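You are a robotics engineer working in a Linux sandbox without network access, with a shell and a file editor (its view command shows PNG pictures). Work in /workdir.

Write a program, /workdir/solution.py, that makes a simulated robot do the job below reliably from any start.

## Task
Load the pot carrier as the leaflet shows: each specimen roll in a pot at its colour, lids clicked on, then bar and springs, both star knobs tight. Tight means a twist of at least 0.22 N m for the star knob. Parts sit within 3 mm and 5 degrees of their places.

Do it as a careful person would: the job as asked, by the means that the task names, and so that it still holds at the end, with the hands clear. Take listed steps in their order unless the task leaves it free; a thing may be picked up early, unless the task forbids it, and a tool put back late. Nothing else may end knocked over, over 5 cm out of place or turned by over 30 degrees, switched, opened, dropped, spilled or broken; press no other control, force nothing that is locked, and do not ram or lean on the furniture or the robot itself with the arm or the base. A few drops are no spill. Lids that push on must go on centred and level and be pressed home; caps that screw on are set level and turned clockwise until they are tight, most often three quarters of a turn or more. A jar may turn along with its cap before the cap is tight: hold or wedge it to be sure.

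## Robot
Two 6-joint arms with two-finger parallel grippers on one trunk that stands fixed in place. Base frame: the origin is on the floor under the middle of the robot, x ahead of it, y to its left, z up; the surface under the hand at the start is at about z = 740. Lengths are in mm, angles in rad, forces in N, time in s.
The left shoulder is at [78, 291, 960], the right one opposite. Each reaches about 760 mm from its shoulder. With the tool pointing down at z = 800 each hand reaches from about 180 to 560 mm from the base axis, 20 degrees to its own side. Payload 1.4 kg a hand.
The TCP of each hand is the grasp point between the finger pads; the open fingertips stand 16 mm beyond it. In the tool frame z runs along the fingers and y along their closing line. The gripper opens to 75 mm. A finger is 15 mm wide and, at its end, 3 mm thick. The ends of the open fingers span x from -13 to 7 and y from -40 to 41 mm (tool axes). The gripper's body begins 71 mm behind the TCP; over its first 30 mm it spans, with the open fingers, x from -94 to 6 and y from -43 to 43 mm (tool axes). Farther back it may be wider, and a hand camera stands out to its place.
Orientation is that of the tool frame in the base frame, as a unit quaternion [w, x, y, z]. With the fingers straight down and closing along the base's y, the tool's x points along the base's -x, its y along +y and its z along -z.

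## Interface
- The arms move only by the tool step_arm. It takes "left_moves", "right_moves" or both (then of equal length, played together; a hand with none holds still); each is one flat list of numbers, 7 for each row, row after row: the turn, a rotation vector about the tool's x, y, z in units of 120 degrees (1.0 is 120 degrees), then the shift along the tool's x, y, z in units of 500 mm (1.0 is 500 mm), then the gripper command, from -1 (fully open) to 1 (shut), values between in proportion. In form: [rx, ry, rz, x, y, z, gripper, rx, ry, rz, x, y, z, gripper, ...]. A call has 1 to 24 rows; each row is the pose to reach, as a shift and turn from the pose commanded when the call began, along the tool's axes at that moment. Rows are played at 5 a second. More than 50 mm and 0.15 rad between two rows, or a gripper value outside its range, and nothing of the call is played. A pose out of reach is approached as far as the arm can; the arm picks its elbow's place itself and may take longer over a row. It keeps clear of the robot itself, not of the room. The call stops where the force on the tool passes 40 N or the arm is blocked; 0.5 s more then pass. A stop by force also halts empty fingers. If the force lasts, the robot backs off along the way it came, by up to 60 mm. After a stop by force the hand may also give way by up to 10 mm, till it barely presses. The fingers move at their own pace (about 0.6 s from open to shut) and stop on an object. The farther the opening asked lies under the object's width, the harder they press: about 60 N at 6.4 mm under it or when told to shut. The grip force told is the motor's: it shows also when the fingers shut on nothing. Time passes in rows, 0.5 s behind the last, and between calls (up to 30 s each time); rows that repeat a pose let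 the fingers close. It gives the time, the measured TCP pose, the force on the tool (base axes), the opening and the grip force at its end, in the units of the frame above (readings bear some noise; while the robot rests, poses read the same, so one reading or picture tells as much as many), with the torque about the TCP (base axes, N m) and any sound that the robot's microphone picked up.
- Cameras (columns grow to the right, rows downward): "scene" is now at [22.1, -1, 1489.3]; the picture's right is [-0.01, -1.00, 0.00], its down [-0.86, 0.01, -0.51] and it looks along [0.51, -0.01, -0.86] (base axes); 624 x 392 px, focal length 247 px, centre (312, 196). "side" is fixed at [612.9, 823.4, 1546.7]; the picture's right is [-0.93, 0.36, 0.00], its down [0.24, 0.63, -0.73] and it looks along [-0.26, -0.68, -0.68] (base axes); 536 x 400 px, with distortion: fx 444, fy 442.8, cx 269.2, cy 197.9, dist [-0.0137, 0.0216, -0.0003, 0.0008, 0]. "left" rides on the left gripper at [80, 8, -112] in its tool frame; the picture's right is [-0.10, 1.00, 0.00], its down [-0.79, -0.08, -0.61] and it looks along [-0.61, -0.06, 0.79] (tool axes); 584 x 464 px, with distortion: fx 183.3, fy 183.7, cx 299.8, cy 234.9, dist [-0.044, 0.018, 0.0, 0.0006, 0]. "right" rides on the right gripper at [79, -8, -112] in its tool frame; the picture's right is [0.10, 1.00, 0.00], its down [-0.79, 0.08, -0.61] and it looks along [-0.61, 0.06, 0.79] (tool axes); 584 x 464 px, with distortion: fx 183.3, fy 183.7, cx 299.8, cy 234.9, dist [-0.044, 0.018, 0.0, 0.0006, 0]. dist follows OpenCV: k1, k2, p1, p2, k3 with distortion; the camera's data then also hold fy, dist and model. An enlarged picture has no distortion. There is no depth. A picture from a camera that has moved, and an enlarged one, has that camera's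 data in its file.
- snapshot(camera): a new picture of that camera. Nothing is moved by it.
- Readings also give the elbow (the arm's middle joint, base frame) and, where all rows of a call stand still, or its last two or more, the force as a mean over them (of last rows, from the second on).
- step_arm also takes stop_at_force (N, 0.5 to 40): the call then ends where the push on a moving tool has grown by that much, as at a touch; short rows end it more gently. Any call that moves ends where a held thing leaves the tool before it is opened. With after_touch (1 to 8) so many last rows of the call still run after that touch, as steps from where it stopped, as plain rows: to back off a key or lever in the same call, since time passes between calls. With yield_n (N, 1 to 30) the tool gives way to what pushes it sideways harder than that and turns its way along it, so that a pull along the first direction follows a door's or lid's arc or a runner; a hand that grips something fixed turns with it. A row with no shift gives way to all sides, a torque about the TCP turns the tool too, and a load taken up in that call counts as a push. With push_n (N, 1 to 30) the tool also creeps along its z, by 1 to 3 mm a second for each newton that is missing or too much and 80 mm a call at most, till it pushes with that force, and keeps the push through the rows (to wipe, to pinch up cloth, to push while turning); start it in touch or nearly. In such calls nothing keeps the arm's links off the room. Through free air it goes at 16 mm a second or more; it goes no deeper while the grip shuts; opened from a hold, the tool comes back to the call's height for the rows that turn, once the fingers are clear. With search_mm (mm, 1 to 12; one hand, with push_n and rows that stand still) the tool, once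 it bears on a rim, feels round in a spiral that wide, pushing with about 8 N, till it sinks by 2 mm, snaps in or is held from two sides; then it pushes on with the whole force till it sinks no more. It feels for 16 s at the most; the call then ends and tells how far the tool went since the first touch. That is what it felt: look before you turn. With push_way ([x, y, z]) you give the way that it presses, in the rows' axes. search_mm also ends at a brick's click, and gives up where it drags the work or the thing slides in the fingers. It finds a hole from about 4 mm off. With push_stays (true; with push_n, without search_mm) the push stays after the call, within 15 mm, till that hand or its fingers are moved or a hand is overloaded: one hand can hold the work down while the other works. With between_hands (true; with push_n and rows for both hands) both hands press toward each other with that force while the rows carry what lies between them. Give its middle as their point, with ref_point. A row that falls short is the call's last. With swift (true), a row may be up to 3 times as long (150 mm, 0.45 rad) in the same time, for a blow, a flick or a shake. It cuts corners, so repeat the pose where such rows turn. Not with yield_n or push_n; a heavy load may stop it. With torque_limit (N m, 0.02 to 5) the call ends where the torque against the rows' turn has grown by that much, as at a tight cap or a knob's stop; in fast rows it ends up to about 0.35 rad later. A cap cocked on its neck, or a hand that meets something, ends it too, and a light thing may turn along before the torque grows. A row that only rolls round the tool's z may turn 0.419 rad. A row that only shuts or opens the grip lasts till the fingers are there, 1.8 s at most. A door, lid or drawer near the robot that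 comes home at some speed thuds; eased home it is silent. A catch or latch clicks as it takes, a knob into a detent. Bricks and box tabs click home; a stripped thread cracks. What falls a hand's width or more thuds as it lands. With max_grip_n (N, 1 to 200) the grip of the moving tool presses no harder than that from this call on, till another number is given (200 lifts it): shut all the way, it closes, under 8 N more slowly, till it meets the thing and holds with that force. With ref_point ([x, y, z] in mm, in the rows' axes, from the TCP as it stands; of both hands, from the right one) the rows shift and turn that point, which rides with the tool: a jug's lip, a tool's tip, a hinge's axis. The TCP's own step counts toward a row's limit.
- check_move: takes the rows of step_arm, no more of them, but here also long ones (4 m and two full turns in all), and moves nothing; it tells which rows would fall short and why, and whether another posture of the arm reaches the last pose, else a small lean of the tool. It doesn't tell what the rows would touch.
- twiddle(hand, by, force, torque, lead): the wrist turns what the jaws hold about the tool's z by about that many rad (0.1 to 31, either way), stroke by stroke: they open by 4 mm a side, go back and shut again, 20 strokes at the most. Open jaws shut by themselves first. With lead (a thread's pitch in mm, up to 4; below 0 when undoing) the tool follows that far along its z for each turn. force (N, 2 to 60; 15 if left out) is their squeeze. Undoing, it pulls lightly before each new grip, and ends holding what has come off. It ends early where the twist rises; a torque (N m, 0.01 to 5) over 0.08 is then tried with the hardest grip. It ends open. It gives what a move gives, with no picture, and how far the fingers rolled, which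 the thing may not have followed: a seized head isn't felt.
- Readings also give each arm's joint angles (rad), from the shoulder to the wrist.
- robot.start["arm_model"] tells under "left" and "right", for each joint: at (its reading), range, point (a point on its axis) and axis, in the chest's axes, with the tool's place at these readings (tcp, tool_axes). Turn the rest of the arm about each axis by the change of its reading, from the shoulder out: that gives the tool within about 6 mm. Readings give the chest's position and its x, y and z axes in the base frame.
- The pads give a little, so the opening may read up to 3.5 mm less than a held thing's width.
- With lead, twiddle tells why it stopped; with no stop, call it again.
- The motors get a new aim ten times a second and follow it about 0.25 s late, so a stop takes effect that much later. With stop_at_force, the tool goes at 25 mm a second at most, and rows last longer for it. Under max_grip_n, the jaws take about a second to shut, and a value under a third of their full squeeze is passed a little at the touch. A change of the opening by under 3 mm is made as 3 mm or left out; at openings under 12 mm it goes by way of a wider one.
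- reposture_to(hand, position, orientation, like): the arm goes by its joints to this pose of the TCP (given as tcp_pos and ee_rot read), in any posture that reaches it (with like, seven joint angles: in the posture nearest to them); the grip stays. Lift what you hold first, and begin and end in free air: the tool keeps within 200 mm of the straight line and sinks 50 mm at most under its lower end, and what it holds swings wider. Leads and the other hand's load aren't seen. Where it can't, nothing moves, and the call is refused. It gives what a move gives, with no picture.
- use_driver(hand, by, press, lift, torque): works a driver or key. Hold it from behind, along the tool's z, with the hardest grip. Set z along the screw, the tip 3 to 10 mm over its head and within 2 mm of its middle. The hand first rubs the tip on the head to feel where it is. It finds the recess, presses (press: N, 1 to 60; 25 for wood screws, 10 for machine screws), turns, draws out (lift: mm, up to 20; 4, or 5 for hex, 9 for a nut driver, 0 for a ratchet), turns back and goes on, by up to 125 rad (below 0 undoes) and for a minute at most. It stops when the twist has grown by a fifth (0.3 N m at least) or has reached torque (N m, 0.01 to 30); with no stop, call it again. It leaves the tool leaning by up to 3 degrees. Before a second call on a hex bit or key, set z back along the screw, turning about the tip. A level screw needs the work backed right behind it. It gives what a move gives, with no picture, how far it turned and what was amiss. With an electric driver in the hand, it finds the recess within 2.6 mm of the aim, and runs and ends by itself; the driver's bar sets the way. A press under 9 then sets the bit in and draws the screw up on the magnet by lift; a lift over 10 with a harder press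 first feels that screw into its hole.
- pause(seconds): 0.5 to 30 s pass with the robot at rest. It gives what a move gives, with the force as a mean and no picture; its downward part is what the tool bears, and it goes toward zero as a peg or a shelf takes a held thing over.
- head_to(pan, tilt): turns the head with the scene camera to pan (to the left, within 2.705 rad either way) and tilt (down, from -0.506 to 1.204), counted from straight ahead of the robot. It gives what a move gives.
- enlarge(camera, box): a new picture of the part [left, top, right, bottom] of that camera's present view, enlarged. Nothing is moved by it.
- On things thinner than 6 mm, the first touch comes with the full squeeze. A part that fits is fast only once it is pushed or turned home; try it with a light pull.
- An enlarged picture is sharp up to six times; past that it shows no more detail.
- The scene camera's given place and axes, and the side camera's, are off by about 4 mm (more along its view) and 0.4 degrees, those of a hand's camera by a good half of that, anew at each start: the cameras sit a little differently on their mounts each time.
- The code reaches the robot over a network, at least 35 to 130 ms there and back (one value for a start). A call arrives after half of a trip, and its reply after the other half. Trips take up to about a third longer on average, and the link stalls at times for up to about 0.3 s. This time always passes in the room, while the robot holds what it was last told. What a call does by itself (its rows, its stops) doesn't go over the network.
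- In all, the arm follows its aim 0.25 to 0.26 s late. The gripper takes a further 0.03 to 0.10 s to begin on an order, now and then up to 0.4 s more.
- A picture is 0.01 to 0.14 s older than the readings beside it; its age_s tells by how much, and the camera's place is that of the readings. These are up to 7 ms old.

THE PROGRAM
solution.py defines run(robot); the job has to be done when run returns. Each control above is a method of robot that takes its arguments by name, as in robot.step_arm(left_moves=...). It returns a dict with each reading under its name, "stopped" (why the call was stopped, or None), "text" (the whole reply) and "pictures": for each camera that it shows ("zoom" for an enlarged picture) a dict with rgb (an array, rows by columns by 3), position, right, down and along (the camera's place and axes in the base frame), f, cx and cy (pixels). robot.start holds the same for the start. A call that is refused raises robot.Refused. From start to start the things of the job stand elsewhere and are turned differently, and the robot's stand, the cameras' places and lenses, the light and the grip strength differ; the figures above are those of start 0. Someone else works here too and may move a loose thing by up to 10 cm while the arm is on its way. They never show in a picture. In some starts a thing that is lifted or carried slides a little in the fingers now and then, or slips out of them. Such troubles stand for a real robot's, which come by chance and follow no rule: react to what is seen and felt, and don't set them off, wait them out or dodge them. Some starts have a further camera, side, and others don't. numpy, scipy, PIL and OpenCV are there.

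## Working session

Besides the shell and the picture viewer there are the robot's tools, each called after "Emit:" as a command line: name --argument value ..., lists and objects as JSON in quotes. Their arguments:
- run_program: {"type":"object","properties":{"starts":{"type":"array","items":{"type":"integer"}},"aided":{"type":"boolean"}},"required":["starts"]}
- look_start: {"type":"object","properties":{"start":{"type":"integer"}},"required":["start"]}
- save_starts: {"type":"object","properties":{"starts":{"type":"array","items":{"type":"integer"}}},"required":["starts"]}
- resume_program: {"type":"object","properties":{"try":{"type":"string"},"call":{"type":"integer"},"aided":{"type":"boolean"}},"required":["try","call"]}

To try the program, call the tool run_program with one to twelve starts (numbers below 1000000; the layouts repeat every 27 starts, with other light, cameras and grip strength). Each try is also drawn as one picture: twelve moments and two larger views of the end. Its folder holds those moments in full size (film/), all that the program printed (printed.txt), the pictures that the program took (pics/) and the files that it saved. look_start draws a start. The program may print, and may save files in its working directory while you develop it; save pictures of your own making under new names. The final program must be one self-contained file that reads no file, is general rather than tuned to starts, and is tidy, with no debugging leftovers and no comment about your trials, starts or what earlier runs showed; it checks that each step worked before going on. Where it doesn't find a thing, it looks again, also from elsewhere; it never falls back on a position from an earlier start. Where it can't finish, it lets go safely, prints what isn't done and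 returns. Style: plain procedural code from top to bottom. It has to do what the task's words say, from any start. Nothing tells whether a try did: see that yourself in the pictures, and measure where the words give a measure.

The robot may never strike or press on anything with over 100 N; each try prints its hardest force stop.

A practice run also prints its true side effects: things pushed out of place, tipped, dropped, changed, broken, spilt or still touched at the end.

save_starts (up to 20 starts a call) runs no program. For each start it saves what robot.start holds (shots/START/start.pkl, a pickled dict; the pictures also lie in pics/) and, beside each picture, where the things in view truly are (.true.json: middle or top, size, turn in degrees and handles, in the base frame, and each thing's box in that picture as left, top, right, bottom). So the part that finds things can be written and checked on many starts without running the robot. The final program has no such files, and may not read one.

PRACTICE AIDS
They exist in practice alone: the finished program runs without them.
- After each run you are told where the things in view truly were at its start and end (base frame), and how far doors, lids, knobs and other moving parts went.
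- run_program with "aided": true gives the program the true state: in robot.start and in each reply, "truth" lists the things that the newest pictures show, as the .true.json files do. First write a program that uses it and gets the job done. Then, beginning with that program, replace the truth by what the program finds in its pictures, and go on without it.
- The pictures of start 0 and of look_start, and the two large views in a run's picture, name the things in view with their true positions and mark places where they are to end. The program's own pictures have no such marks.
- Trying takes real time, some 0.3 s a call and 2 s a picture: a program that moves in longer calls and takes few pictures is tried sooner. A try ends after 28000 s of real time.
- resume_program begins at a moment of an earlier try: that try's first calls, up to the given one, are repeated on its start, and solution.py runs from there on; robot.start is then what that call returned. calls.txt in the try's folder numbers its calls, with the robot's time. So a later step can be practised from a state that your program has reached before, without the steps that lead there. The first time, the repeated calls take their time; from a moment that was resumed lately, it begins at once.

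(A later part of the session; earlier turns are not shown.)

```bash
cd /workdir && cat src/c_estimate.py
```

```text
# ----------------------------------------------------------------------------
# What is known: one Kalman filter over the arms' errors, the cameras' mounts
# and the pose of every part
# ----------------------------------------------------------------------------

FLEX = np.radians([0, 0.05, 0.025, 0.45, 1.15, 0])  # rad per N m of gravity torque
BACKLASH = np.radians([0.11, 0, 0, 0, 0, 0])  # gravity takes it up in the other joints
PLAY = np.radians([0.06, 0.045, 0.045, 0.08, 0.1, 0.07])  # what is left unexplained in each joint
BASE_PITCH = np.radians(-0.8)
MID_REACH = np.radians([0, 46, -35, -11, 0, 0])
ON_TABLE = np.array([1, 1, 0, 0, 0, 0.0])

belief = {}  # mean, covariance and the named slots in them
arms = {}  # per hand: joint angles as read, opening, load and the pose last commanded
things = {}  # per part: kind, the frame it hangs on, its nominal pose there, its shapes


def start_belief():
    """At first only this is known: a hand may be turned by degrees, but at mid reach its TCP reads nearly true."""
    belief.update(mean=np.zeros(0), cov=np.zeros((0, 0)), slots={})
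    things.clear()
    set_slot("scene", [3, 3, 6, 0.007, 0.007, 0.007])
    for hand in SIDE:
        set_slot((hand, "base"), [30, 30, 30, 0.003, 0.007, 0.003])
        set_slot((hand, "offset"), np.radians([0.5, 0.5, 0.4, 3, 2.2, 1.6]))
        set_slot((hand, "flex"), np.radians([0, 0.015, 0.025, 0.12, 0.35, 0]))
        set_slot((hand, "play"), PLAY)
        set_slot((hand, "mount"), [2, 2.5, 3.5, 0.003, 0.003, 0.003])
        value((hand, "base"))[4] = BASE_PITCH
        tool, rate = tool_frame(hand, MID_REACH)
        rows = twist_rows(np.tile(tool[:3, 3], (3, 1)), np.eye(3)) @ rate / 3.0
        correct((belief["mean"], belief["cov"]), rows.T @ rows, rows.T @ (forward(hand, MID_REACH) - tool)[:3, 3] / 3.0)


def set_slot(name, sigmas):
    """Start six values afresh at zero, with these spreads and tied to nothing."""
    if name not in belief["slots"]:
        size = len(belief["mean"])
        belief["slots"][name] = slice(size, size + 6)
        belief["mean"] = np.pad(belief["mean"], (0, 6))
        belief["cov"] = np.pad(belief["cov"], (0, 6))
    slot = belief["slots"][name]
    belief["mean"][slot] = belief["cov"][slot] = belief["cov"][:, slot] = 0
    belief["cov"][slot, slot] = np.diag(np.square(sigmas))


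def loosen(name, sigmas):
    slot = belief["slots"][name]
    belief["cov"][slot, slot] += np.diag(np.square(sigmas))


def value(name):
    return belief["mean"][belief["slots"][name]]


def joint_errors(hand, q):
    """True minus read joint angles, and the gravity torques behind the flex."""
    torques = gravity_torques(*chain(hand, q), arms[hand]["load"])
    return value((hand, "offset")) + (FLEX + value((hand, "flex"))) * torques, torques


def attach(parent, parent_rate, nominal, name):
    """A frame that hangs on another by the six values of a slot, and its twist per unit of the belief."""
    frame = parent @ nominal @ small_pose(value(name))
    axes, rate = frame[:3, :3], parent_rate.copy()
    slot = belief["slots"][name]
    rate[:3, slot] += np.hstack([(parent @ nominal)[:3, :3], np.cross(frame[:3, 3], axes.T).T])
    rate[3:, slot.start + 3:slot.stop] += axes
    return frame, rate


def base_error(hand):
    return shift(*shoulder(hand)) @ small_pose(value((hand, "base"))) @ shift(*-shoulder(hand))


def tool_pose(hand, q):
    """Where the tool truly is when the joints truly stand at q."""
    return base_error(hand) @ forward(hand, q)


def joints_for(hand, tool):
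    """The true joint angles for a true tool pose, or None where the arm is too short."""
    return solve_joints(hand, inverse(base_error(hand)) @ tool)


def tool_frame(hand, q):
    """Believed pose of a tool at these readings, and its twist per unit of the belief."""
    errors, torques = joint_errors(hand, q)
    tool, points, axes = chain(hand, q + errors + value((hand, "play")))
    base, rate = attach(*frame_of(None), shift(*shoulder(hand)), (hand, "base"))
    points, axes = apply(base, points - shoulder(hand)), axes @ base[:3, :3].T
    screws = np.hstack([np.cross(points, axes), axes]).T
    rate[:, belief["slots"][hand, "offset"]] = rate[:, belief["slots"][hand, "play"]] = screws
    rate[:, belief["slots"][hand, "flex"]] = screws * torques
    return base_error(hand) @ tool, rate


def frame_of(name):
    """Believed pose of the base (None), a tool or a part, and its twist per unit of the belief."""
    if name is None:
        return np.eye(4), np.zeros((6, len(belief["mean"])))
    if name in SIDE:
        return tool_frame(name, arms[name]["q"])
    return attach(*frame_of(things[name]["parent"]), things[name]["nominal"], name)


def where(name):
    if name in things:
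        return where(things[name]["parent"]) @ things[name]["nominal"] @ small_pose(value(name))
    return np.eye(4) if name is None else frame_of(name)[0]


def middle_of(name):
    return apply(where(name), [0, 0, SIZE[things[name]["kind"]][1] / 2])


def tilt_of(name):
    """How far (degrees) a part's axis is from upright."""
    return np.degrees(np.arccos(np.clip(where(name)[2, 2], -1, 1)))


def is_raised(name):
    """Whether a part is off the bench's top."""
    return min(apply(where(name), corners_of(solid))[:, 2].min() for solid in things[name]["solids"]) > TABLE + 2


def loose(kind=None):
    """The parts, of one kind or of any, that are neither held nor loaded."""
    return [name for name, thing in things.items() if thing["parent"] is None and thing["kind"] in ([kind] if kind else SIZE)]


def camera_frame(view):
    """Believed pose of a picture's camera and its twist; a kept picture, with no camera named, has a fixed pose."""
    if view["camera"] in SIDE:
        return attach(*frame_of(view["camera"]), HAND_CAMERA[view["camera"]], (view["camera"], "mount"))
    if view["camera"] == "scene":
        return attach(*frame_of(None), view["pose"], "scene")
    return view["pose"], frame_of(None)[1]


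def put(name, parent, nominal, sigmas):
    """Believe a part to be at this pose in its parent's frame."""
    things[name].update(parent=parent, nominal=nominal)
    set_slot(name, sigmas)


def add_thing(name, kind, frame, colours=()):
    things[name] = {"kind": kind, "colours": colours, "shapes": shapes_of(kind, colours), "solids": solids_of(kind)}
    put(name, None, frame, np.zeros(6))


def unsettle(name, spread):
    """Allow that a loose part has slid and turned; one that lies on something else may also have tilted."""
    frame, slot, raised = where(name), belief["slots"][name], is_raised(name)
    sigmas = spread * np.array([1, 1, raised, raised / 30, raised / 30, 1 / 150 if frame[2, 2] > 0.9 else 1 / 35])
    root = np.kron(np.eye(2), frame[:3, :3].T) * sigmas
    belief["cov"][slot, slot] += root @ root.T


def note_joints(hand, read):
    """Take in new motor angles; the links follow after their backlash, and what was learnt about their play fades."""
    q = np.clip(arms[hand]["q"], read - BACKLASH, read + BACKLASH)
    travel, slot = np.abs(q - arms[hand]["q"]), belief["slots"][hand, "play"]
    kept = np.exp(-travel / 0.15)
    belief["mean"][slot] *= kept
    belief["cov"][slot] *= kept[:, None]
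    belief["cov"][:, slot] *= kept
    loosen((hand, "play"), np.sqrt((1 - kept**2) * PLAY**2 + np.minimum(travel / 2, 0.4 * PLAY) ** 2 * kept**2))
    arms[hand].update(q=q, read=read)


def correct(prior, information, pull):
    """Set the belief to the prior corrected by a measurement, linearised at the present mean."""
    mean, cov = prior
    posterior = np.linalg.solve(np.eye(len(mean)) + cov @ information, cov)
    belief["cov"] = (posterior + posterior.T) / 2
    belief["mean"] = mean + belief["cov"] @ (pull + information @ (belief["mean"] - mean))


# ----------------------------------------------------------------------------
# Pictures: outlines of the known shapes are fitted to colour edges
# ----------------------------------------------------------------------------

SIZE_ERROR = 0.3  # mm by which a whole outline may look too large or too small


def make_view(camera, picture):
    """A picture with its lens, scaled so that the grey bench reads 1 in each colour."""
    rgb = picture["rgb"].astype(np.float32)
    sample = rgb[::4, ::4].reshape(-1, 3) + 1
    sample = sample[sample.mean(1) > 0.55 * np.percentile(sample.mean(1), 80)]
    grey = np.ones(3)
    for spread in (0.3, 0.15, 0.08):
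        scaled = sample / grey
        plain = np.ptp(scaled, axis=1) < spread * scaled.mean(1)
        grey = np.median(sample[plain], 0) if plain.sum() > 50 else grey
    axes = np.array([picture["right"], picture["down"], picture["along"]]).T
    return {"camera": camera, "rgb": rgb / (grey if grey.max() > 1 else 128).astype(np.float32), "channels": {},
            "pose": pose(Rotation.from_matrix(axes).as_matrix(), picture["position"]),
            "focal": np.array([picture["f"], picture.get("fy", picture["f"])]),
            "centre": np.array([picture["cx"], picture["cy"]]) - 0.5,
            "dist": np.array(picture.get("dist", np.zeros(5)), float), "size": np.array(rgb.shape[1::-1])}


def channel(view, name):
    """How strongly each pixel shows a colour, darkness or any pattern; about 0 on the bench."""
    if name not in view["channels"]:
        red, green, blue = cv2.split(cv2.GaussianBlur(view["rgb"], (0, 0), 0.6))
        light, window = (red + green + blue) / 3, np.ones((5, 5))
        chroma = {"red": lambda: red - np.maximum(green, blue),
                  "yellow": lambda: np.minimum(red, green) - blue,
                  "green": lambda: 1.5 * (green - np.maximum(red, blue)),
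                  "blue": lambda: 1.3 * (blue - np.maximum(red, green)),
                  "teal": lambda: 1.3 * (np.minimum(green, blue) - red)}
        if name in chroma:
            image = np.clip(chroma[name]() / (0.4 + 0.6 * light), 0, 0.9)
        elif name == "dark":
            image = 1 - np.maximum(np.maximum(red, green), blue)
        elif name == "busy":
            image = np.maximum(1 - (cv2.erode(light, window) + 0.1) / (cv2.dilate(light, window) + 0.1),
                               np.ptp([red, green, blue], axis=0) / (light + 0.2))
        else:
            gap = 2 * int(4 * view["focal"][0] / max(view["pose"][2, 3] - TABLE, 120)) + 1  # spans a roll's white seam
            image = np.clip(3 * channel(view, name.removeprefix("pale ")) - 0.1, 0, 0.4)
            image = cv2.morphologyEx(image, cv2.MORPH_CLOSE, np.ones((gap, gap)))
        view["channels"][name] = image
    return view["channels"][name]


def to_pixels(view, local):
    """Pixels of points given in the camera's frame."""
    flat = local[..., :2] / np.maximum(local[..., 2:], 1.0)
    k1, k2, p1, p2, k3 = view["dist"]
    x, y = flat[..., 0], flat[..., 1]
    r2 = np.minimum(x * x + y * y, 5.0)
    radial = 1 + r2 * (k1 + r2 * (k2 + r2 * k3))
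    bent = np.stack([x * radial + 2 * p1 * x * y + p2 * (r2 + 2 * x * x),
                     y * radial + p1 * (r2 + 2 * y * y) + 2 * p2 * x * y], -1)
    return bent * view["focal"] + view["centre"]


def sample_at(image, pixels):
    grid = np.asarray(pixels, np.float32).reshape(-1, pixels.shape[-2], 2)
    return cv2.remap(image, grid, None, cv2.INTER_LINEAR, borderMode=cv2.BORDER_REPLICATE).reshape(pixels.shape[:-1])


def in_picture(view, pixels, margin=3):
    return np.all((pixels > margin) & (pixels < view["size"] - 1 - margin), -1)


def outline(view, camera, points):
    """Samples along the outline of convex points: their places, pixels, outward normals and pixel gradients."""
    local = apply(inverse(camera), points)
    if local[:, 2].min() < 15:
        return None
    order = cv2.convexHull((1000 * local[:, :2] / local[:, 2:]).astype(np.float32), returnPoints=False).ravel()
    corners = local[np.r_[order, order[0]]]
    run = np.r_[0, np.cumsum(np.linalg.norm(np.diff(corners[:, :2] / corners[:, 2:], axis=0), axis=1))] * view["focal"][0]
    if run[-1] < 14 or len(order) < 3:
        return None
    count = int(np.clip(run[-1] / 4, 16, 110))
    marks = (np.arange(count) + 0.5) * run[-1] / count
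    index = np.searchsorted(run, marks) - 1
    share = ((marks - run[index]) / (run[index + 1] - run[index]))[:, None]
    near, far = (1 - share) / corners[index, 2:], share / corners[index + 1, 2:]
    local = (near * corners[index] + far * corners[index + 1]) / (near + far)
    pixels = to_pixels(view, local)
    slopes = (to_pixels(view, local[:, None] + 0.01 * np.eye(3)) - pixels[:, None]) / 0.01
    along = unit(np.einsum("ni,nij->nj", corners[index + 1] - corners[index], slopes))
    normals = np.c_[along[:, 1], -along[:, 0]]
    return {"places": apply(camera, local), "pixels": pixels, "normals": normals, "depth": local[:, 2],
            "slopes": camera[:3, :3] @ slopes}


def ray_hits(solid, origin, targets, swell):
    """Whether the stretches from origin to each target pass through a solid (all in the solid's frame)."""
    rays = targets - origin
    rays = np.where(np.abs(rays) < 1e-9, 1e-9, rays)
    if len(solid) == 2:
        low, high = (np.array(solid[0]) - swell - origin) / rays, (np.array(solid[1]) + swell - origin) / rays
        enter, leave = np.minimum(low, high).max(1), np.maximum(low, high).min(1)
    else:
        x, y, radius, bottom, top = solid
        offset, square = origin[:2] - (x, y), np.sum(rays[:, :2] ** 2, 1)
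        middle = -(rays[:, :2] @ offset) / square
        half = middle**2 - (offset @ offset - (radius + swell) ** 2) / square
        half = np.sqrt(np.maximum(half, 0)) - (half < 0)
        low, high = (bottom - origin[2]) / rays[:, 2], (top + swell - origin[2]) / rays[:, 2]
        enter, leave = np.maximum(middle - half, np.minimum(low, high)), np.minimum(middle + half, np.maximum(low, high))
    return (enter < leave) & (leave > 0) & ((1 - enter) * np.linalg.norm(rays, axis=1) > 3 * swell + 2)


def paint(mask, view, local):
    """Fill the outline of convex points, given in the camera's frame."""
    local = local[local[:, 2] > 5]
    if len(local) > 2:
        cv2.fillConvexPoly(mask, cv2.convexHull(np.clip(to_pixels(view, local), -3000, 3000).astype(np.int32)), 1)


def robot_mask(view):
    """Pixels in which the robot's own hands, arms or platform may hide the bench."""
    if "mask" in view:
        return view["mask"]
    camera, mask = camera_frame(view)[0], np.zeros(view["size"][::-1], np.uint8)
    paint(mask, view, apply(inverse(camera), PLATFORM))
    for hand in SIDE:
        tool = inverse(camera) @ where(hand)
        for piece in gripper_pieces(arms[hand]["opening"]):
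            paint(mask, view, apply(tool, piece))
        points = chain(hand, arms[hand]["q"])[1]
        joints = apply(inverse(camera), [points[0] - 120 * UP, *points[1:5], apply(where(hand), HAND_CAMERA[hand][:3, 3])])
        for start, end, radius in zip(joints, joints[1:], (55, 58) if hand == view["camera"] else (55, 58, 52, 70, 26)):
            if min(start[2], end[2]) > 60:
                paint(mask, view, np.vstack([circle(radius, 0, count=12) + joint for joint in (start, end)]))
    reach = int(2 + view["focal"][0] * 0.012)
    view["mask"] = cv2.dilate(mask, cv2.getStructuringElement(cv2.MORPH_ELLIPSE, (2 * reach + 1,) * 2))
    return view["mask"]


def visible_outlines(view, names):
    """The outlines of these parts as they should appear, without the samples that something hides."""
    camera, camera_rate = camera_frame(view)
    found = []
    for name in names:
        frame, rate = frame_of(name)
        eye = apply(inverse(frame), camera[:3, 3])
        for form in things[name]["shapes"]:
            edge_on = form["flat"] and unit(eye - form["points"].mean(0))[2] < 0.2
            line = None if edge_on else outline(view, camera, apply(frame, form["points"]))
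            if line is not None and in_picture(view, line["pixels"]).sum() > 4:
                line["pixels"] -= 0.5 * form["sign"] * line["normals"]  # blur makes a dark or coloured patch look smaller
                for cover in form["covers"]:
                    line["depth"][ray_hits(cover, eye, apply(inverse(frame), line["places"]), 0.5)] = 0
                found.append({**line, "thing": name, "shape": form, "rate": rate - camera_rate, "total": len(line["depth"])})
    if not found:
        return found
    places, pixels, depth = (np.concatenate([line[key] for line in found]) for key in ("places", "pixels", "depth"))
    owners = np.concatenate([[line["thing"]] * line["total"] for line in found])
    seen = in_picture(view, pixels) & (depth > 45) & (sample_at(robot_mask(view), pixels) == 0)
    for name in things:
        frame, check = where(name), np.flatnonzero(seen if name == "carrier" else seen & (owners != name))
        origin, targets = apply(inverse(frame), camera[:3, 3]), apply(inverse(frame), places[check])
        for solid in things[name]["solids"]:
            seen[check[ray_hits(solid, origin, targets, -0.8 if name == "carrier" else 1.0)]] = False
    for line, keep in zip(found, np.split(seen, np.cumsum([line["total"] for line in found])[:-1])):
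        for key in ("places", "pixels", "normals", "depth", "slopes"):
            line[key] = line[key][keep]
    return [line for line in found if len(line["depth"]) > 4]


def twist_rows(places, gradients):
    return np.c_[gradients, np.cross(places, gradients)]


def blur_of(view, line):
    """Half the width (px) over which an edge of this outline is judged."""
    return float(np.clip(line["shape"]["error"] * view["focal"][0] / line["depth"].mean(), 1.0, 4.0))


def contrast(view, line, moves):
    """How well an outline, moved by each of these pixel offsets, parts its colour from the surroundings."""
    image, step = channel(view, line["shape"]["channel"]), (0.7 + blur_of(view, line)) * line["normals"]
    pixels = line["pixels"] + moves[:, None]
    drop = sample_at(image, pixels - step) - sample_at(image, pixels + step)
    return np.clip(drop if line["shape"]["sign"] else np.abs(drop), -0.1, 0.35).mean(1) / 0.35


def best_move(view, line, spread):
    """The pixel offset at which an outline fits best, within a covariance, and its score."""
    reach = np.minimum(3.5 * np.sqrt(np.diag(spread)), 110)
    step = max(1.0, reach.max() / 30)
    moves = np.stack(np.meshgrid(*[np.arange(-r, r + step, step) for r in reach]), -1).reshape(-1, 2)
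    distance = np.einsum("ni,ij,nj->n", moves, np.linalg.inv(spread), moves)
    moves, distance = moves[distance < 13], distance[distance < 13]
    scores = contrast(view, line, moves)
    best = np.argmax(scores - 0.012 * distance)
    return moves[best], scores[best]


def align_roughly(view, names):
    """Find whole outlines one by one, each narrowing the search for the next."""
    mean = belief["mean"].copy()
    lines = [line for line in visible_outlines(view, names) if line["shape"]["sign"] > 0 and len(line["depth"]) > 0.45 * line["total"]]
    for line in sorted(lines, key=lambda line: (line["shape"]["channel"] == "dark", line["thing"] != "carrier", line["depth"].mean())):
        rows = twist_rows(np.tile(line["places"].mean(0), (2, 1)), line["slopes"].mean(0).T) @ line["rate"]
        noise = np.eye(2) * (1.0 + 0.01 * np.ptp(line["pixels"], axis=0).max() + blur_of(view, line)) ** 2
        spread = rows @ belief["cov"] @ rows.T + noise
        if np.trace(spread) < 2 * np.trace(noise) or np.trace(spread) > 2 * 70**2:
            continue
        move, score = best_move(view, {**line, "pixels": line["pixels"] + rows @ (belief["mean"] - mean)}, spread)
        if score > 0.4:
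            gain = belief["cov"] @ rows.T @ np.linalg.inv(spread)
            belief["mean"] = belief["mean"] + gain @ move
            belief["cov"] = belief["cov"] - gain @ rows @ belief["cov"]


def find_edges(view, line, reach):
    """Offset along each normal to the best edge within reach (px), and that edge's strength."""
    half = blur_of(view, line)
    steps = np.arange(-int(2 * (reach.max() + half)) - 2, int(2 * (reach.max() + half)) + 3) / 2
    image, along = channel(view, line["shape"]["channel"]), line["normals"][:, ::-1] * [-1, 1]
    pixels = line["pixels"][:, None] + steps[:, None] * line["normals"][:, None]
    profile = np.mean([sample_at(image, pixels + side * along[:, None]) for side in (-1, 0, 1)], 0)
    gap = int(round(2 * half))
    drop = profile[:, :-2 * gap] - profile[:, 2 * gap:]
    drop = cv2.blur(drop, (2 * (gap // 2) - 1, 1))
    drop, steps = (drop * line["shape"]["sign"] if line["shape"]["sign"] else np.abs(drop)), steps[gap:-gap]
    left, middle, right = drop[:, :-2], drop[:, 1:-1], drop[:, 2:]
    peaks = (middle >= left) & (middle > right) & (np.abs(steps[1:-1]) <= reach[:, None])
    worth = np.where(peaks, middle * np.exp(-1.2 * (steps[1:-1] / reach[:, None]) ** 2), -1)
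    pick = np.arange(len(drop)), worth.argmax(1)
    fine = (left[pick] - right[pick]) / np.minimum(left[pick] - 2 * middle[pick] + right[pick], -1e-6) / 4
    return steps[1:-1][pick[1]] + np.clip(fine, -0.25, 0.25), np.where(worth[pick] > 0, middle[pick], 0)


def fit_view(view, names, rounds=4):
    """Correct the belief by one picture; returns per part the share of its outline in view and of that found."""
    prior = belief["mean"].copy(), belief["cov"].copy()
    align_roughly(view, names)
    for number in range(rounds):
        lines = visible_outlines(view, names)
        information, pull = np.zeros_like(belief["cov"]), np.zeros_like(belief["mean"])
        for line in lines:
            rows = twist_rows(line["places"], np.einsum("nij,nj->ni", line["slopes"], line["normals"]))
            noise = np.hypot(0.3, line["shape"]["error"] * view["focal"][0] / line["depth"])
            spread = np.sqrt(np.einsum("ni,ij,nj->n", rows, line["rate"] @ belief["cov"] @ line["rate"].T, rows) + 1e-9)
            slack = np.minimum(np.hypot(spread, noise) + 1.0 * 0.4**number, 12)
            line["offset"], strength = find_edges(view, line, 3 * slack + 0.5)
            faint = 0.12 if line["shape"]["sign"] else 0.05
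            line["good"] = (strength > faint) & (np.abs(line["offset"]) < 2.5 * noise + 0.7)
            weights = (strength > faint) / (1 + (line["offset"] / (1.5 * slack)) ** 2) ** 2 / noise**2 * 6 / line["total"]
            line["weights"] = weights = weights * ((strength > faint).mean() > 0.35) * (line["shape"]["sign"] != 0 or number > 0)
            size_weight = (line["depth"].mean() / view["focal"][0] / SIZE_ERROR) ** 2
            rows_apart = rows - weights @ rows / (weights.sum() + size_weight)
            information += line["rate"].T @ (rows_apart.T * weights @ rows) @ line["rate"]
            pull += line["rate"].T @ (rows_apart.T @ (weights * line["offset"]))
        correct(prior, information, pull)
    view["lines"] = lines
    support = {}
    for name in names:
        own = [line for line in lines if line["thing"] == name]
        own = [line for line in own if line["shape"]["sign"]] if name == "carrier" else own[:1]
        seen = sum(len(line["good"]) for line in own)
        support[name] = (seen / max(sum(line["total"] for line in own), 1), sum(line["good"].sum() for line in own) / max(seen, 1))
    return support
```

```bash
cd /workdir && cat src/a_geometry.py src/b_models.py; cat dev/debug.py; cat dev/lib.py
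```

```text
import itertools

import cv2
import numpy as np
from scipy.sparse import csr_matrix
from scipy.sparse.csgraph import dijkstra
from scipy.spatial import KDTree
from scipy.spatial.transform import Rotation

cv2.setNumThreads(1)


def require(condition, trouble):
    """Break off the present step unless a condition holds."""
    if not condition:
        raise RuntimeError(trouble)


# ----------------------------------------------------------------------------
# Frames and arm kinematics (mm, rad)
# ----------------------------------------------------------------------------

SIDE = {"left": 1, "right": -1}
TABLE = 740.0
UP = np.array([0.0, 0.0, 1.0])
POINT_DOWN = np.diag([-1.0, 1.0, -1.0])
LINKS = np.array([[20, 0, 0], [0, 0, 264], [245, 0, 60], [0, 0, -74.07], [0, 0, 0], [-44, 0, -166.23]])
JOINT_AXES = (2, 1, 1, 1, 0, 2)
STRAIGHT = -np.arctan2(LINKS[2, 0], LINKS[2, 2])  # elbow angle of the stretched arm
JOINT_LOW = np.array([-2.5, -1.536, STRAIGHT + 0.08, -3.107, -1.536, -2.059])
JOINT_HIGH = np.array([2.5, 2.059, 1.483, -0.035, 1.536, 2.059])


def turn(axis, angle):
    c, s = np.cos(angle), np.sin(angle)
    if axis == 0:
        return np.array([[1, 0, 0], [0, c, -s], [0, s, c]])
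    if axis == 1:
        return np.array([[c, 0, s], [0, 1, 0], [-s, 0, c]])
    return np.array([[c, -s, 0], [s, c, 0], [0, 0, 1]])


def pose(rotation=np.eye(3), position=(0, 0, 0)):
    result = np.eye(4)
    result[:3, :3], result[:3, 3] = rotation, position
    return result


def shift(x=0.0, y=0.0, z=0.0):
    return pose(position=(x, y, z))


def inverse(frame):
    return pose(frame[:3, :3].T, -frame[:3, :3].T @ frame[:3, 3])


def apply(frame, points):
    return np.asarray(points, float) @ frame[:3, :3].T + frame[:3, 3]


def unit(vector):
    return vector / (np.linalg.norm(vector, axis=-1, keepdims=True) + 1e-12)


def rotation_of(vector):
    return cv2.Rodrigues(np.array(vector, float))[0]


def vector_of(rotation):
    return Rotation.from_matrix(rotation).as_rotvec()


def small_pose(values):
    return pose(rotation_of(values[3:]), values[:3])


def wrap(angle):
    return (angle + np.pi) % (2 * np.pi) - np.pi


def poses_between(first, second, step, angle=0.12):
    """Poses on the straight way from first to second, at most step mm and this angle apart."""
    twist, way = vector_of(first[:3, :3].T @ second[:3, :3]), second[:3, 3] - first[:3, 3]
    count = max(1, int(np.ceil(max(np.linalg.norm(way) / step, np.linalg.norm(twist) / angle))))
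    return [pose(second[:3, :3] @ rotation_of(-left * twist), second[:3, 3] - left * way) for left in np.arange(count)[::-1] / count]


def shoulder(hand):
    return np.array([60.0, 300.0 * SIDE[hand], 960.0])


def distance_from(hand, point):
    """How far a place is from the upright axis of an arm."""
    return np.linalg.norm(point[:2] - shoulder(hand)[:2])


def nearer_hand(point):
    return min(SIDE, key=lambda hand: distance_from(hand, point))


def bearing(hand, point):
    """Direction in which the arm has to swing to point at a place."""
    return np.arctan2(point[1] - shoulder(hand)[1], point[0] - shoulder(hand)[0])


def chain(hand, q):
    """Tool pose, and a point on and the direction of each joint's axis."""
    point, rotation, points, axes = shoulder(hand), np.eye(3), [], []
    for angle, axis, link in zip(q, JOINT_AXES, LINKS):
        points.append(point)
        axes.append(rotation[:, axis])
        rotation = rotation @ turn(axis, angle)
        point = point + rotation @ link
    return pose(rotation @ POINT_DOWN, point), np.array(points), np.array(axes)


def forward(hand, q):
    return chain(hand, q)[0]


def solve_joints(hand, tool):
    """Joint angles for a tool pose, or None where the arm is too short."""
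    rotation = tool[:3, :3] @ POINT_DOWN
    wrist = tool[:3, 3] - rotation @ LINKS[5] - shoulder(hand)
    yaw = np.arctan2(wrist[1], wrist[0])
    local = turn(2, -yaw) @ rotation
    pitch = np.arctan2(local[0, 2], local[2, 2])
    reach = turn(2, -yaw) @ wrist - turn(1, pitch) @ LINKS[3] - LINKS[0]
    upper, lower = LINKS[1, 2], np.hypot(LINKS[2, 0], LINKS[2, 2])
    cosine = (reach @ reach - upper**2 - lower**2) / (2 * upper * lower)
    if abs(cosine) > 1:
        return None
    bend = np.arccos(cosine)
    lift = np.arctan2(reach[0], reach[2]) - np.arctan2(lower * np.sin(bend), upper + lower * np.cos(bend))
    elbow = bend + STRAIGHT
    swing = -np.arcsin(np.clip(local[1, 2], -1, 1))
    return np.array([yaw, lift, elbow, pitch - lift - elbow, swing, np.arctan2(local[1, 0], local[1, 1])])


def joint_room(q):
    """Angle left before the nearest joint stop; negative beyond it."""
    return -1.0 if q is None else float(np.min(np.minimum(q - JOINT_LOW, JOINT_HIGH - q)))


def hand_pose(position, yaw, lean=0.0, cant=0.0):
    """Tool pointing down, leaning about its closing line towards yaw, canted about the line it faces along."""
    return pose(turn(2, yaw) @ turn(0, cant) @ turn(1, -lean) @ POINT_DOWN, position)


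def gravity_torques(tool, points, axes, load):
    """Torque (N m) that the links' weight and a load (kg) put on each joint."""
    centres = np.array([(points[1] + points[2]) / 2, (points[2] + points[3]) / 2, points[3], points[4],
                        apply(tool, [-34, 0, -96]), tool[:3, 3]])
    masses = np.array([1.2, 1.0, 0.35, 0.35, 0.75, load])
    carried = masses * (np.array([1, 2, 3, 4, 5, 5]) >= np.arange(6)[:, None])
    lever = carried @ centres - carried.sum(1)[:, None] * points
    return 9.81e-3 * (axes[:, 1] * lever[:, 0] - axes[:, 0] * lever[:, 1])


# ----------------------------------------------------------------------------
# Shapes of the parts and of the gripper
# ----------------------------------------------------------------------------

COLOURS = ("red", "yellow", "green", "blue")
PLATE_TOP, RING_TOP, POST_SHOULDER, POST_TOP = 12.0, 30.0, 98.0, 144.0
ROLL_SEAT, LID_SEAT = 4.0, 71.0  # over the pot's foot
BAR_SEAT, SPRING_SEAT, KNOB_SEAT, THREAD_START = 99.0, 113.0, 133.5, 139.0  # over the bench
RING_X = (-108.0, -36.0, 36.0, 108.0)
POST_X = (-165.0, 165.0)
LABEL_Y = -42.0
SIZE = {  # radius, height
    "pot": (23.0, 80.0), "roll": (15.4, 63.0), "lid": (27.0, 16.0),
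    "spring": (8.6, 20.0), "knob": (17.5, 25.0), "bar": (14.0, 14.0),
}
TILTS = {  # degrees from upright at which a part can come to rest
    "pot": (0, 90, 180), "roll": (0, 90), "lid": (0, 90, 180), "spring": (0, 90), "knob": (0, 60, 90, 180), "bar": (0,),
}
HAND_CAMERA = {}


def circle(radius, z, x=0.0, y=0.0, count=48):
    angles = np.arange(count) * 2 * np.pi / count
    return np.c_[x + radius * np.cos(angles), y + radius * np.sin(angles), np.full(count, float(z))]


def lathe(profile, x=0.0, y=0.0):
    return np.vstack([circle(radius, z, x, y) for radius, z in profile])


def block(*axes):
    return np.array(list(itertools.product(*axes)), float)


def shape(points, channel, sign=1, error=0.15, covers=()):
    """A convex outline; sign tells if the channel is higher inside (1), or may be higher on either side (0)."""
    return {"points": points, "channel": channel, "sign": sign, "error": error, "covers": covers,
            "flat": np.ptp(points[:, 2]) == 0}


def shapes_of(kind, colours):
    """The outlines by which a part is seen, in its own frame; the first is the one that it is searched by."""
    if kind == "carrier":
        labels = [block((x - 20, x + 20), (LABEL_Y - 7, LABEL_Y + 7), [PLATE_TOP + 0.1]) for x in RING_X]
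        post = [(4, POST_SHOULDER), (4, POST_TOP - 1.3), (2.7, POST_TOP)]
        return ([shape(label, colour) for label, colour in zip(labels, colours)]
                + [shape(circle(4.35, 14, x, y), "dark", 1, 0.3) for x in (-172, 172) for y in (-41, 28)]
                + [shape(circle(radius, 29.7, x), "dark", 0, 0.3) for x in RING_X for radius in (25.2, 28.8)]
                + [shape(lathe(post, x), "dark", 0, 0.2) for x in POST_X])
    if kind == "fingertips":
        tip = np.array([[5.4, 37.45, 16], [6.1, 40.2, 15.9], [-7.1, 37.65, 16.8], [-31.3, 38.5, -10], [1.3, 47.3, 0]])
        return [shape(tip * [1, side, 1], "dark") for side in (-1, 1)]
    if kind == "bar":
        return ([shape(block((-182, 182), (-14, 14), (0, 14)), "red")]
                + [shape(circle(5, 14, x), "dark") for x in POST_X])
    if kind == "pot":
        return [shape(circle(20.2, 79.3), "dark"), shape(lathe([(22.3, 0), (22.9, 0.7), (22.9, 79.3), (22.3, 80)]), "dark", 0, 0.3)]
    if kind == "lid":
        return [shape(lathe([(27, 0.7), (27, 14.6), (25.8, 16)]), "teal")]
    if kind == "roll":
        return [shape(lathe([(15.6, 0), (15.6, 63)]), "pale " + colours[0], 1, 0.6)]
    if kind == "spring":
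        return [shape(lathe([(8.6, 1.6), (8.6, 18.4)]), "yellow", 1, 0.3)]
    return [shape(lathe([(15.6, 12.3), (16.8, 13.8), (16.8, 23.7), (15.7, 25)]), "dark", 1, 0.8),
            shape(lathe([(10.05, 0), (10.05, 12)]), "dark", covers=solids_of(kind)[1:])]


def solids_of(kind):
    """Upright cylinders (x, y, radius, bottom, top) and boxes (low corner, high corner) that fill a part."""
    if kind == "carrier":
        return ([(x, 0, 29, PLATE_TOP, RING_TOP) for x in RING_X]
                + [(x, 0, 7, PLATE_TOP, POST_SHOULDER) for x in POST_X]
                + [(x, 0, 4, POST_SHOULDER, POST_TOP) for x in POST_X] + [((-185, -55, 0), (185, 38, PLATE_TOP))])
    if kind == "fingertips":
        return []
    if kind == "bar":
        return [((-182, -14, 0), (182, 14, 14))]
    if kind == "knob":
        return [(0, 0, 10, 0, 12), (0, 0, 18, 12, 25)]
    return [(0, 0, SIZE[kind][0], 0, SIZE[kind][1])]


def corners_of(solid, swell=0.0):
    """Points that span a solid, swollen to all sides."""
    if len(solid) == 2:
        return block(*[(low - swell, high + swell) for low, high in zip(*solid)])
    x, y, radius, bottom, top = solid
    return lathe([(radius + swell, bottom - swell), (radius + swell, top + swell)], x, y)


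def solid_distance(solid, points):
    """Signed distance of points from a solid, all in the solid's frame."""
    if len(solid) == 2:
        beyond = np.maximum(solid[0] - points, points - solid[1])
    else:
        x, y, radius, bottom, top = solid
        beyond = np.stack([np.hypot(points[..., 0] - x, points[..., 1] - y) - radius,
                           np.maximum(bottom - points[..., 2], points[..., 2] - top)], -1)
    return np.sqrt(np.square(np.maximum(beyond, 0)).sum(-1)) + np.minimum(beyond.max(-1), 0)


def on_bench(place, yaw=0.0):
    return pose(turn(2, yaw), [place[0], place[1], TABLE])


def resting(kind, place, yaw=0.0, tilt=0):
    """The pose of a part on the bench with its middle over a place, its top tilted by so many degrees towards yaw."""
    frame = pose(turn(2, yaw) @ turn(1, np.radians(tilt))) @ shift(z=-SIZE[kind][1] / 2)
    lowest = min(apply(frame, corners_of(solid))[:, 2].min() for solid in solids_of(kind))
    return shift(place[0], place[1], TABLE - lowest) @ frame


def at_rest(kind, frame):
    """The pose on the bench that a part takes when it is let go in this one."""
    tilt = min(TILTS[kind], key=lambda tilt: abs(np.cos(np.radians(tilt)) - frame[2, 2]))
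    heading = frame[:2, 2 if tilt % 180 else 0]
    return resting(kind, apply(frame, [0, 0, SIZE[kind][1] / 2]), np.arctan2(heading[1], heading[0]), tilt)


PLATFORM = block(range(-210, 151, 30), range(-420, 421, 30), (830, 850))  # the plate that the arms stand on

# Sections of a finger: tool z, least and greatest tool x, thickness.
FINGER = np.array([[16, -7, 6, 3], [0, -22, 6, 9], [-10, -31, 7, 14], [-30, -47, 7, 21],
                   [-42, -62, 7, 23], [-50, -94, 7, 24], [-66, -94, 7, 24]], float)


def gripper_pieces(opening):
    """Convex pieces of the fingers and the gripper's body, in the tool frame."""
    pieces = [block((-94, 6), (-44, 44), (-86, -60)), lathe([(30, -80), (30, -200)], -44)]
    for side in (-1, 1):
        sections = [block((low, high), (side * opening / 2, side * (opening / 2 + thick)), [z])
                    for z, low, high, thick in FINGER]
        pieces += [np.vstack(pair) for pair in zip(sections, sections[1:])]
    return pieces


import sys, zlib, pickle, time, copy, traceback
np.set_printoptions(precision=2, suppress=True, linewidth=200)
DEBUG = True
LOGF = open('log.txt', 'w', buffering=1)
JOINTF = open('joints.txt', 'w', buffering=1)
COUNT = {'call': 0, 'pic': 0}
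def log(*a): print(*a, file=LOGF)
def trace(hand, n, options, reply):
    COUNT['call'] += 1
    a = arms[hand]; qa = solve_joints(hand, a['aim'])
    if qa is not None: print(COUNT['call'] + COUNT['pic'], reply['time_s'], SIDE[hand], n, a['load'], *np.round(np.degrees(np.r_[qa, a['read'], a['goal'], a['sag']]), 3), *np.round(a['way'], 2), sys._getframe(3).f_code.co_name, sys._getframe(min(5, len(traceback.extract_stack()) - 1)).f_code.co_name, file=JOINTF)
    extra = [l for l in reply['text'].split('\n') if not l.startswith(('time_s', 'left_', 'right_', 'chest', 'head', 'left joints', 'right joints', 'stops so far', 'stopped in'))]
    if extra or options or reply['stopped']:
        log('   call', COUNT['call'] + COUNT['pic'], 't', reply['time_s'], hand, n, options, 'F', reply[hand + '_wrist_force'], 'M', reply[hand + '_moment'], 'w', reply[hand + '_gripper_width'], reply[hand + '_gripper_force'], reply['stopped'], extra)
def record(view):
    COUNT['pic'] += 1
    view['number'] = COUNT['pic']
    state = dict(belief=belief, arms=arms, things={n: {k: v for k, v in t.items()} for n, t in things.items()}, cams=HAND_CAMERA,
                 view={k: v for k, v in view.items() if k not in ('rgb', 'channels')}, jpg=cv2.imencode('.png', np.clip(view['rgb'] * 128, 0, 255).astype(np.uint8))[1])
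    state['belief'] = {**belief, 'cov': belief['cov'].astype(np.float32)}
    if KEEP: pickle.dump(state, open('v%03d.pkl' % COUNT['pic'], 'wb'))
def show(view, text=''):
    im = np.clip(view['rgb'] * 150, 0, 255).astype(np.uint8)
    for l in view.get('lines', []):
        for p, g in zip(l['pixels'], l['good']): cv2.circle(im, tuple(int(x) for x in p * 8), 7, (0, 255, 0) if g else (255, 0, 255), -1, cv2.LINE_AA, 3)
    cv2.putText(im, f"{view['number']} {text}", (4, 16), 0, .55, (255, 255, 0), 2)
    cv2.imwrite('f%03d.jpg' % view['number'], im[..., ::-1], [cv2.IMWRITE_JPEG_QUALITY, 88])
KEEP = True
VERBOSE = False
def checkpoint(tag):
    pickle.dump(dict(loaded=loaded, fastened=fastened, belief=belief, arms=arms, things=things, cams=HAND_CAMERA, room={'z': zlib.compress(pickle.dumps(room), 1)}, snaps=link['snaps'], failed=failed_grips, count=COUNT, reply={k: v for k, v in link['reply'].items() if k != 'pictures'}), open(f'cp_{tag}.pkl', 'wb'))
def restore(robot, path):
    S = pickle.load(open(path, 'rb'))
    belief.update(S['belief']); arms.update(S['arms']); things.update(S['things']); HAND_CAMERA.update(S['cams']); room.update(pickle.loads(zlib.decompress(S['room']['z']))); loaded.update(S['loaded']); fastened.update(S['fastened'])
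    link.update(robot=robot, reply=S['reply'], snaps=S['snaps'])
def exerted(hand):
    """Force and torque that the pads exert, told from how far the joints are held off their aims."""
    arm = arms[hand]
    aim = solve_joints(hand, arm["aim"])
    torques = STIFFNESS * ((arm["q"] if aim is None else aim) - arm["q"] - arm["sag"] - LAG * arm["way"])
    weights = 1 / (STIFFNESS * LAG)
    return np.linalg.lstsq(np.vstack([levers(hand, arm["q"]) * weights[:, None], np.diag([0.1, 0.1, 0.1, 8, 8, 0.5])]),
                           np.r_[torques * weights, np.zeros(6)])[0]

def overtighten(hand, tool_at, last, x):
    if not OVERTIGHTEN or x < 0: return
    T = where(hand); yaw = np.arctan2(-T[0, 1], T[1, 1]) - 0.05
    for k in range(30):
        yaw -= 0.05
        reply = follow(hand, [tool_at(yaw)], free=False, push=1.5)
        log('   over', k, reply[hand + '_moment'], exerted(hand), reply['stopped'])
        if reply['stopped'] or reply[hand + '_moment'][2] > 1.0: break
OVERTIGHTEN = False

STOP_AFTER = None
def sabotage(hand, name): pass
def resume(robot): pass
def show_clutter(heights):
    im = cv2.applyColorMap(np.nan_to_num(heights).astype(np.uint8), cv2.COLORMAP_JET); im[heights == 0] = 255; im[np.isnan(heights)] = 150
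    for n in things:
        for so in things[n]['solids']: cv2.polylines(im, [cv2.convexHull(((apply(where(n), corners_of(so))[:, :2] - BENCH[0, 0]) / CELL)[:, ::-1].astype(np.int32))], True, (0, 0, 0))
    cv2.imwrite('c%03d.png' % COUNT['pic'], im[::-1, ::-1])
import glob,pickle,sys,time,os
sys.path.insert(0,'/workdir/dev')
for _f in sorted(glob.glob('/workdir/src/[a-z]_*.py')): exec(compile(open(_f).read(),_f,'exec'))
from mont import mont
np.set_printoptions(precision=2,suppress=True,linewidth=170)
def readpose(r,h):
    w,x,y,z=r[h+'_ee_rot'];return pose(Rotation.from_quat([x,y,z,w]).as_matrix(),r[h+'_tcp_pos'])
def set_arms(r):
    for h in SIDE:
        q=solve_joints(h,readpose(r,h));a=arms.setdefault(h,{'load':0.,'q':q+1})
        if np.abs(q-a['q']).max()>.004: set_slot((h,'play'),PLAY);a['dir']=np.sign(q-a['q']);a['q']=q
        a['opening']=r[h+'_gripper_width']
def draw(view,scale=1,mask=False):
    im=np.clip(view['rgb']*150,0,255).astype(np.uint8)
    if mask and 'mask' in view: im[...,2]=np.where(view['mask']>0,im[...,2]//2+100,im[...,2])
    im=cv2.resize(im,None,fx=scale,fy=scale,interpolation=cv2.INTER_CUBIC)
    for l in view.get('lines',[]):
        for p,g in zip(l['pixels'],l['good']): cv2.circle(im,tuple(int(x) for x in ((p+.5)*scale-.5)*8),8,(0,255,0) if g else (255,0,255),-1,cv2.LINE_AA,3)
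    return im
def kind_of(n):
    n=n.split()[-1]
    return n
def add_truth(th,sig=2.):
    for k,t in enumerate(th):
        kind=kind_of(t['name']);col=(t['name'].split()[0],) if kind=='roll' else ()
        s=ON_TABLE*sig
        if kind=='bar': s[5]=.02
        add_thing(f'{kind}{k}',kind,pose(turn(2,np.radians(t['yaw'])),[*t['centre'][:2],TABLE]),s,col)
def hand_cams(A):
    for h in SIDE:
        ls=[l for l in A if l['cam']==h and not l['zoom']]
        HAND_CAMERA[h]=inverse(readpose(ls[0]['read'],h))@make_view(h,ls[0]['pic'])['pose'] if ls else pose(rotation_of([-.533,-.483,1.415]),[79,-8,-112])

def set_pic(l):
    set_arms(l['read'])
    v=make_view(l['cam'],l['pic'])
    if l['cam'] in SIDE: arms[l['cam']]['q']=solve_joints(l['cam'],v['pose']@inverse(HAND_CAMERA[l['cam']]))
    return v
DEBUG=False

def log(*a): print(*a)
ORDER=[('carrier','carrier',()),('bar','bar',())]+[(f'pot{k}','pot',()) for k in range(4)]+[(f'lid{k}','lid',()) for k in range(4)]+[(c,'roll',(c,)) for c in COLOURS]+[(f'spring{k}','spring',()) for k in range(2)]+[(f'knob{k}','knob',()) for k in range(2)]
VERBOSE=False
def replay(run,n):
    d=sorted(glob.glob(f'/workdir/runs/{run}*'))[0]
    S=pickle.load(open(f'{d}/v{n:03d}.pkl','rb'))
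    belief.clear();belief.update(S['belief']);belief['cov']=belief['cov'].astype(float)
    arms.clear();arms.update(S['arms']);things.clear();things.update(S['things']);HAND_CAMERA.update(S['cams'])
    v=S['view'];v['rgb']=cv2.imdecode(S['jpg'],1).astype(np.float32)/128;v['channels']={};v['number']=n
    return v
```

```bash
cd /workdir && ls runs | tail -30 | tr '\n' ' '; grep -n -E "MISHAP|fetch|placed|drag plan|found" runs/019_start127/log.txt | cut -c1-220 | head -60
```

```text
016_start104 016_start105 016_start106 016_start107 016_start108 016_start109 016_start110 016_start111 017_start104 017_start111 017_start34 018_start23 019_start113 019_start115 019_start119 019_start122 019_start124 019_start127 019_start128 019_start129 019_start131 019_start132 019_start137 019_start138 020_start113 020_start127 020_start131 021_start119 021_start124 021_start132 16:fetch pot 4 [432.68 186.21 780.  ] 0 0.87 right [ 0. 35.] False
39:placed pot 4 True [-0.76 -0.42  0.  ] [0. 0. 0.] 131.6
41:fetch pot 3 [542.3 254.2 780. ] 0 1.37 left [ 0. 40.] False
62:placed pot 3 True [-0.32  0.12  0.  ] [0. 0. 0.] 206.5
64:fetch pot 1 [611.68 334.16 780.  ] 0 0.6 left [ 0. 30.] False
90:placed pot 1 True [-0.76 -0.35  0.  ] [0. 0. 0.] 274.4
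92:fetch pot 2 [627.   177.33 780.  ] 0 1.77 left [ 0. 25.] False
118:placed pot 2 True [-0.25 -0.36  0.  ] [0. 0. 0.] 330.2
120:fetch red roll [360.83 170.98 771.5 ] 0 1.14 left [ 0. 25.] False
141:placed red roll red 0.37 392.8
143:fetch yellow roll [385.57 325.51 771.5 ] 0 2.1 left [ 0. 35.] False
170:placed yellow roll yellow 0.32 482.9
172:fetch green roll [349.12  48.57 771.5 ] 0 0.8 right [ 0. 25.] False
193:placed green roll green 0.24 546.9
195:fetch blue roll [508.63 171.76 771.5 ] 0 2.68 right [ 0. 40.] False
216:placed blue roll blue 0.26 628.6
218:fetch lid 2 [ 651.46 -501.96  748.  ] 0 0.88 right [ 0. 35.] False
223:MISHAP the lid 2 is not where it was 646.6 {'call': 278, 'pic': 170}
225:  found lid 2 (array([ 626.1 , -551.43,  748.  ]), 0) [ 651.2  -501.91  748.  ]
226:fetch lid 4 [ 535.78 -271.16  748.  ] 0 1.52 right [72. 35.] False
254:placed lid 4 clicked 728.9
256:fetch lid 1 [ 754.68 -353.2   748.  ] 0 4.74 right [ 0. 50.] False
257:   drag plan 0.6485250713909744 12 (array([-69.8 ,   5.34,   0.  ]), array([  -5.,   68.,  -26.,  -86.,  -10., -100.]))
264:MISHAP the lid 1 is not where it was 756.4 {'call': 325, 'pic': 197}
266:  found lid 1 (array([ 671.96, -346.86,  748.  ]), 0) [ 691.77 -348.28  748.  ]
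267:fetch lid 1 [ 671.96 -346.86  748.  ] 0 0.88 right [ 0. 35.] False
330:MISHAP the lid 1 does not go in 958.1 {'call': 468, 'pic': 226}
337:fetch lid 1 [ 672.22 -347.49  748.  ] 0 0.88 right [ 0. 35.] False
397:MISHAP the lid 1 does not go in 1176.9 {'call': 616, 'pic': 257}
404:fetch lid 1 [ 672.59 -347.74  748.  ] 0 0.88 right [ 0. 35.] False
467:MISHAP the lid 1 does not go in 1403.1 {'call': 772, 'pic': 290}
474:fetch lid 1 [ 671.14 -348.12  748.  ] 0 0.88 right [ 0. 35.] False
534:MISHAP the lid 1 does not go in 1616.2 {'call': 915, 'pic': 321}
541:fetch lid 1 [ 671.07 -347.96  748.  ] 0 0.88 right [ 0. 35.] False
610:MISHAP the lid 1 does not go in 1871.1 {'call': 1099, 'pic': 358}
617:fetch lid 1 [ 672.49 -348.43  748.  ] 0 0.88 right [ 0. 35.] False
683:MISHAP the lid 1 does not go in 2122.1 {'call': 1280, 'pic': 393}
690:fetch lid 1 [ 673.55 -348.16  748.  ] 0 0.89 right [ 0. 35.] False
756:MISHAP the lid 1 does not go in 2351.7 {'call': 1439, 'pic': 428}
```

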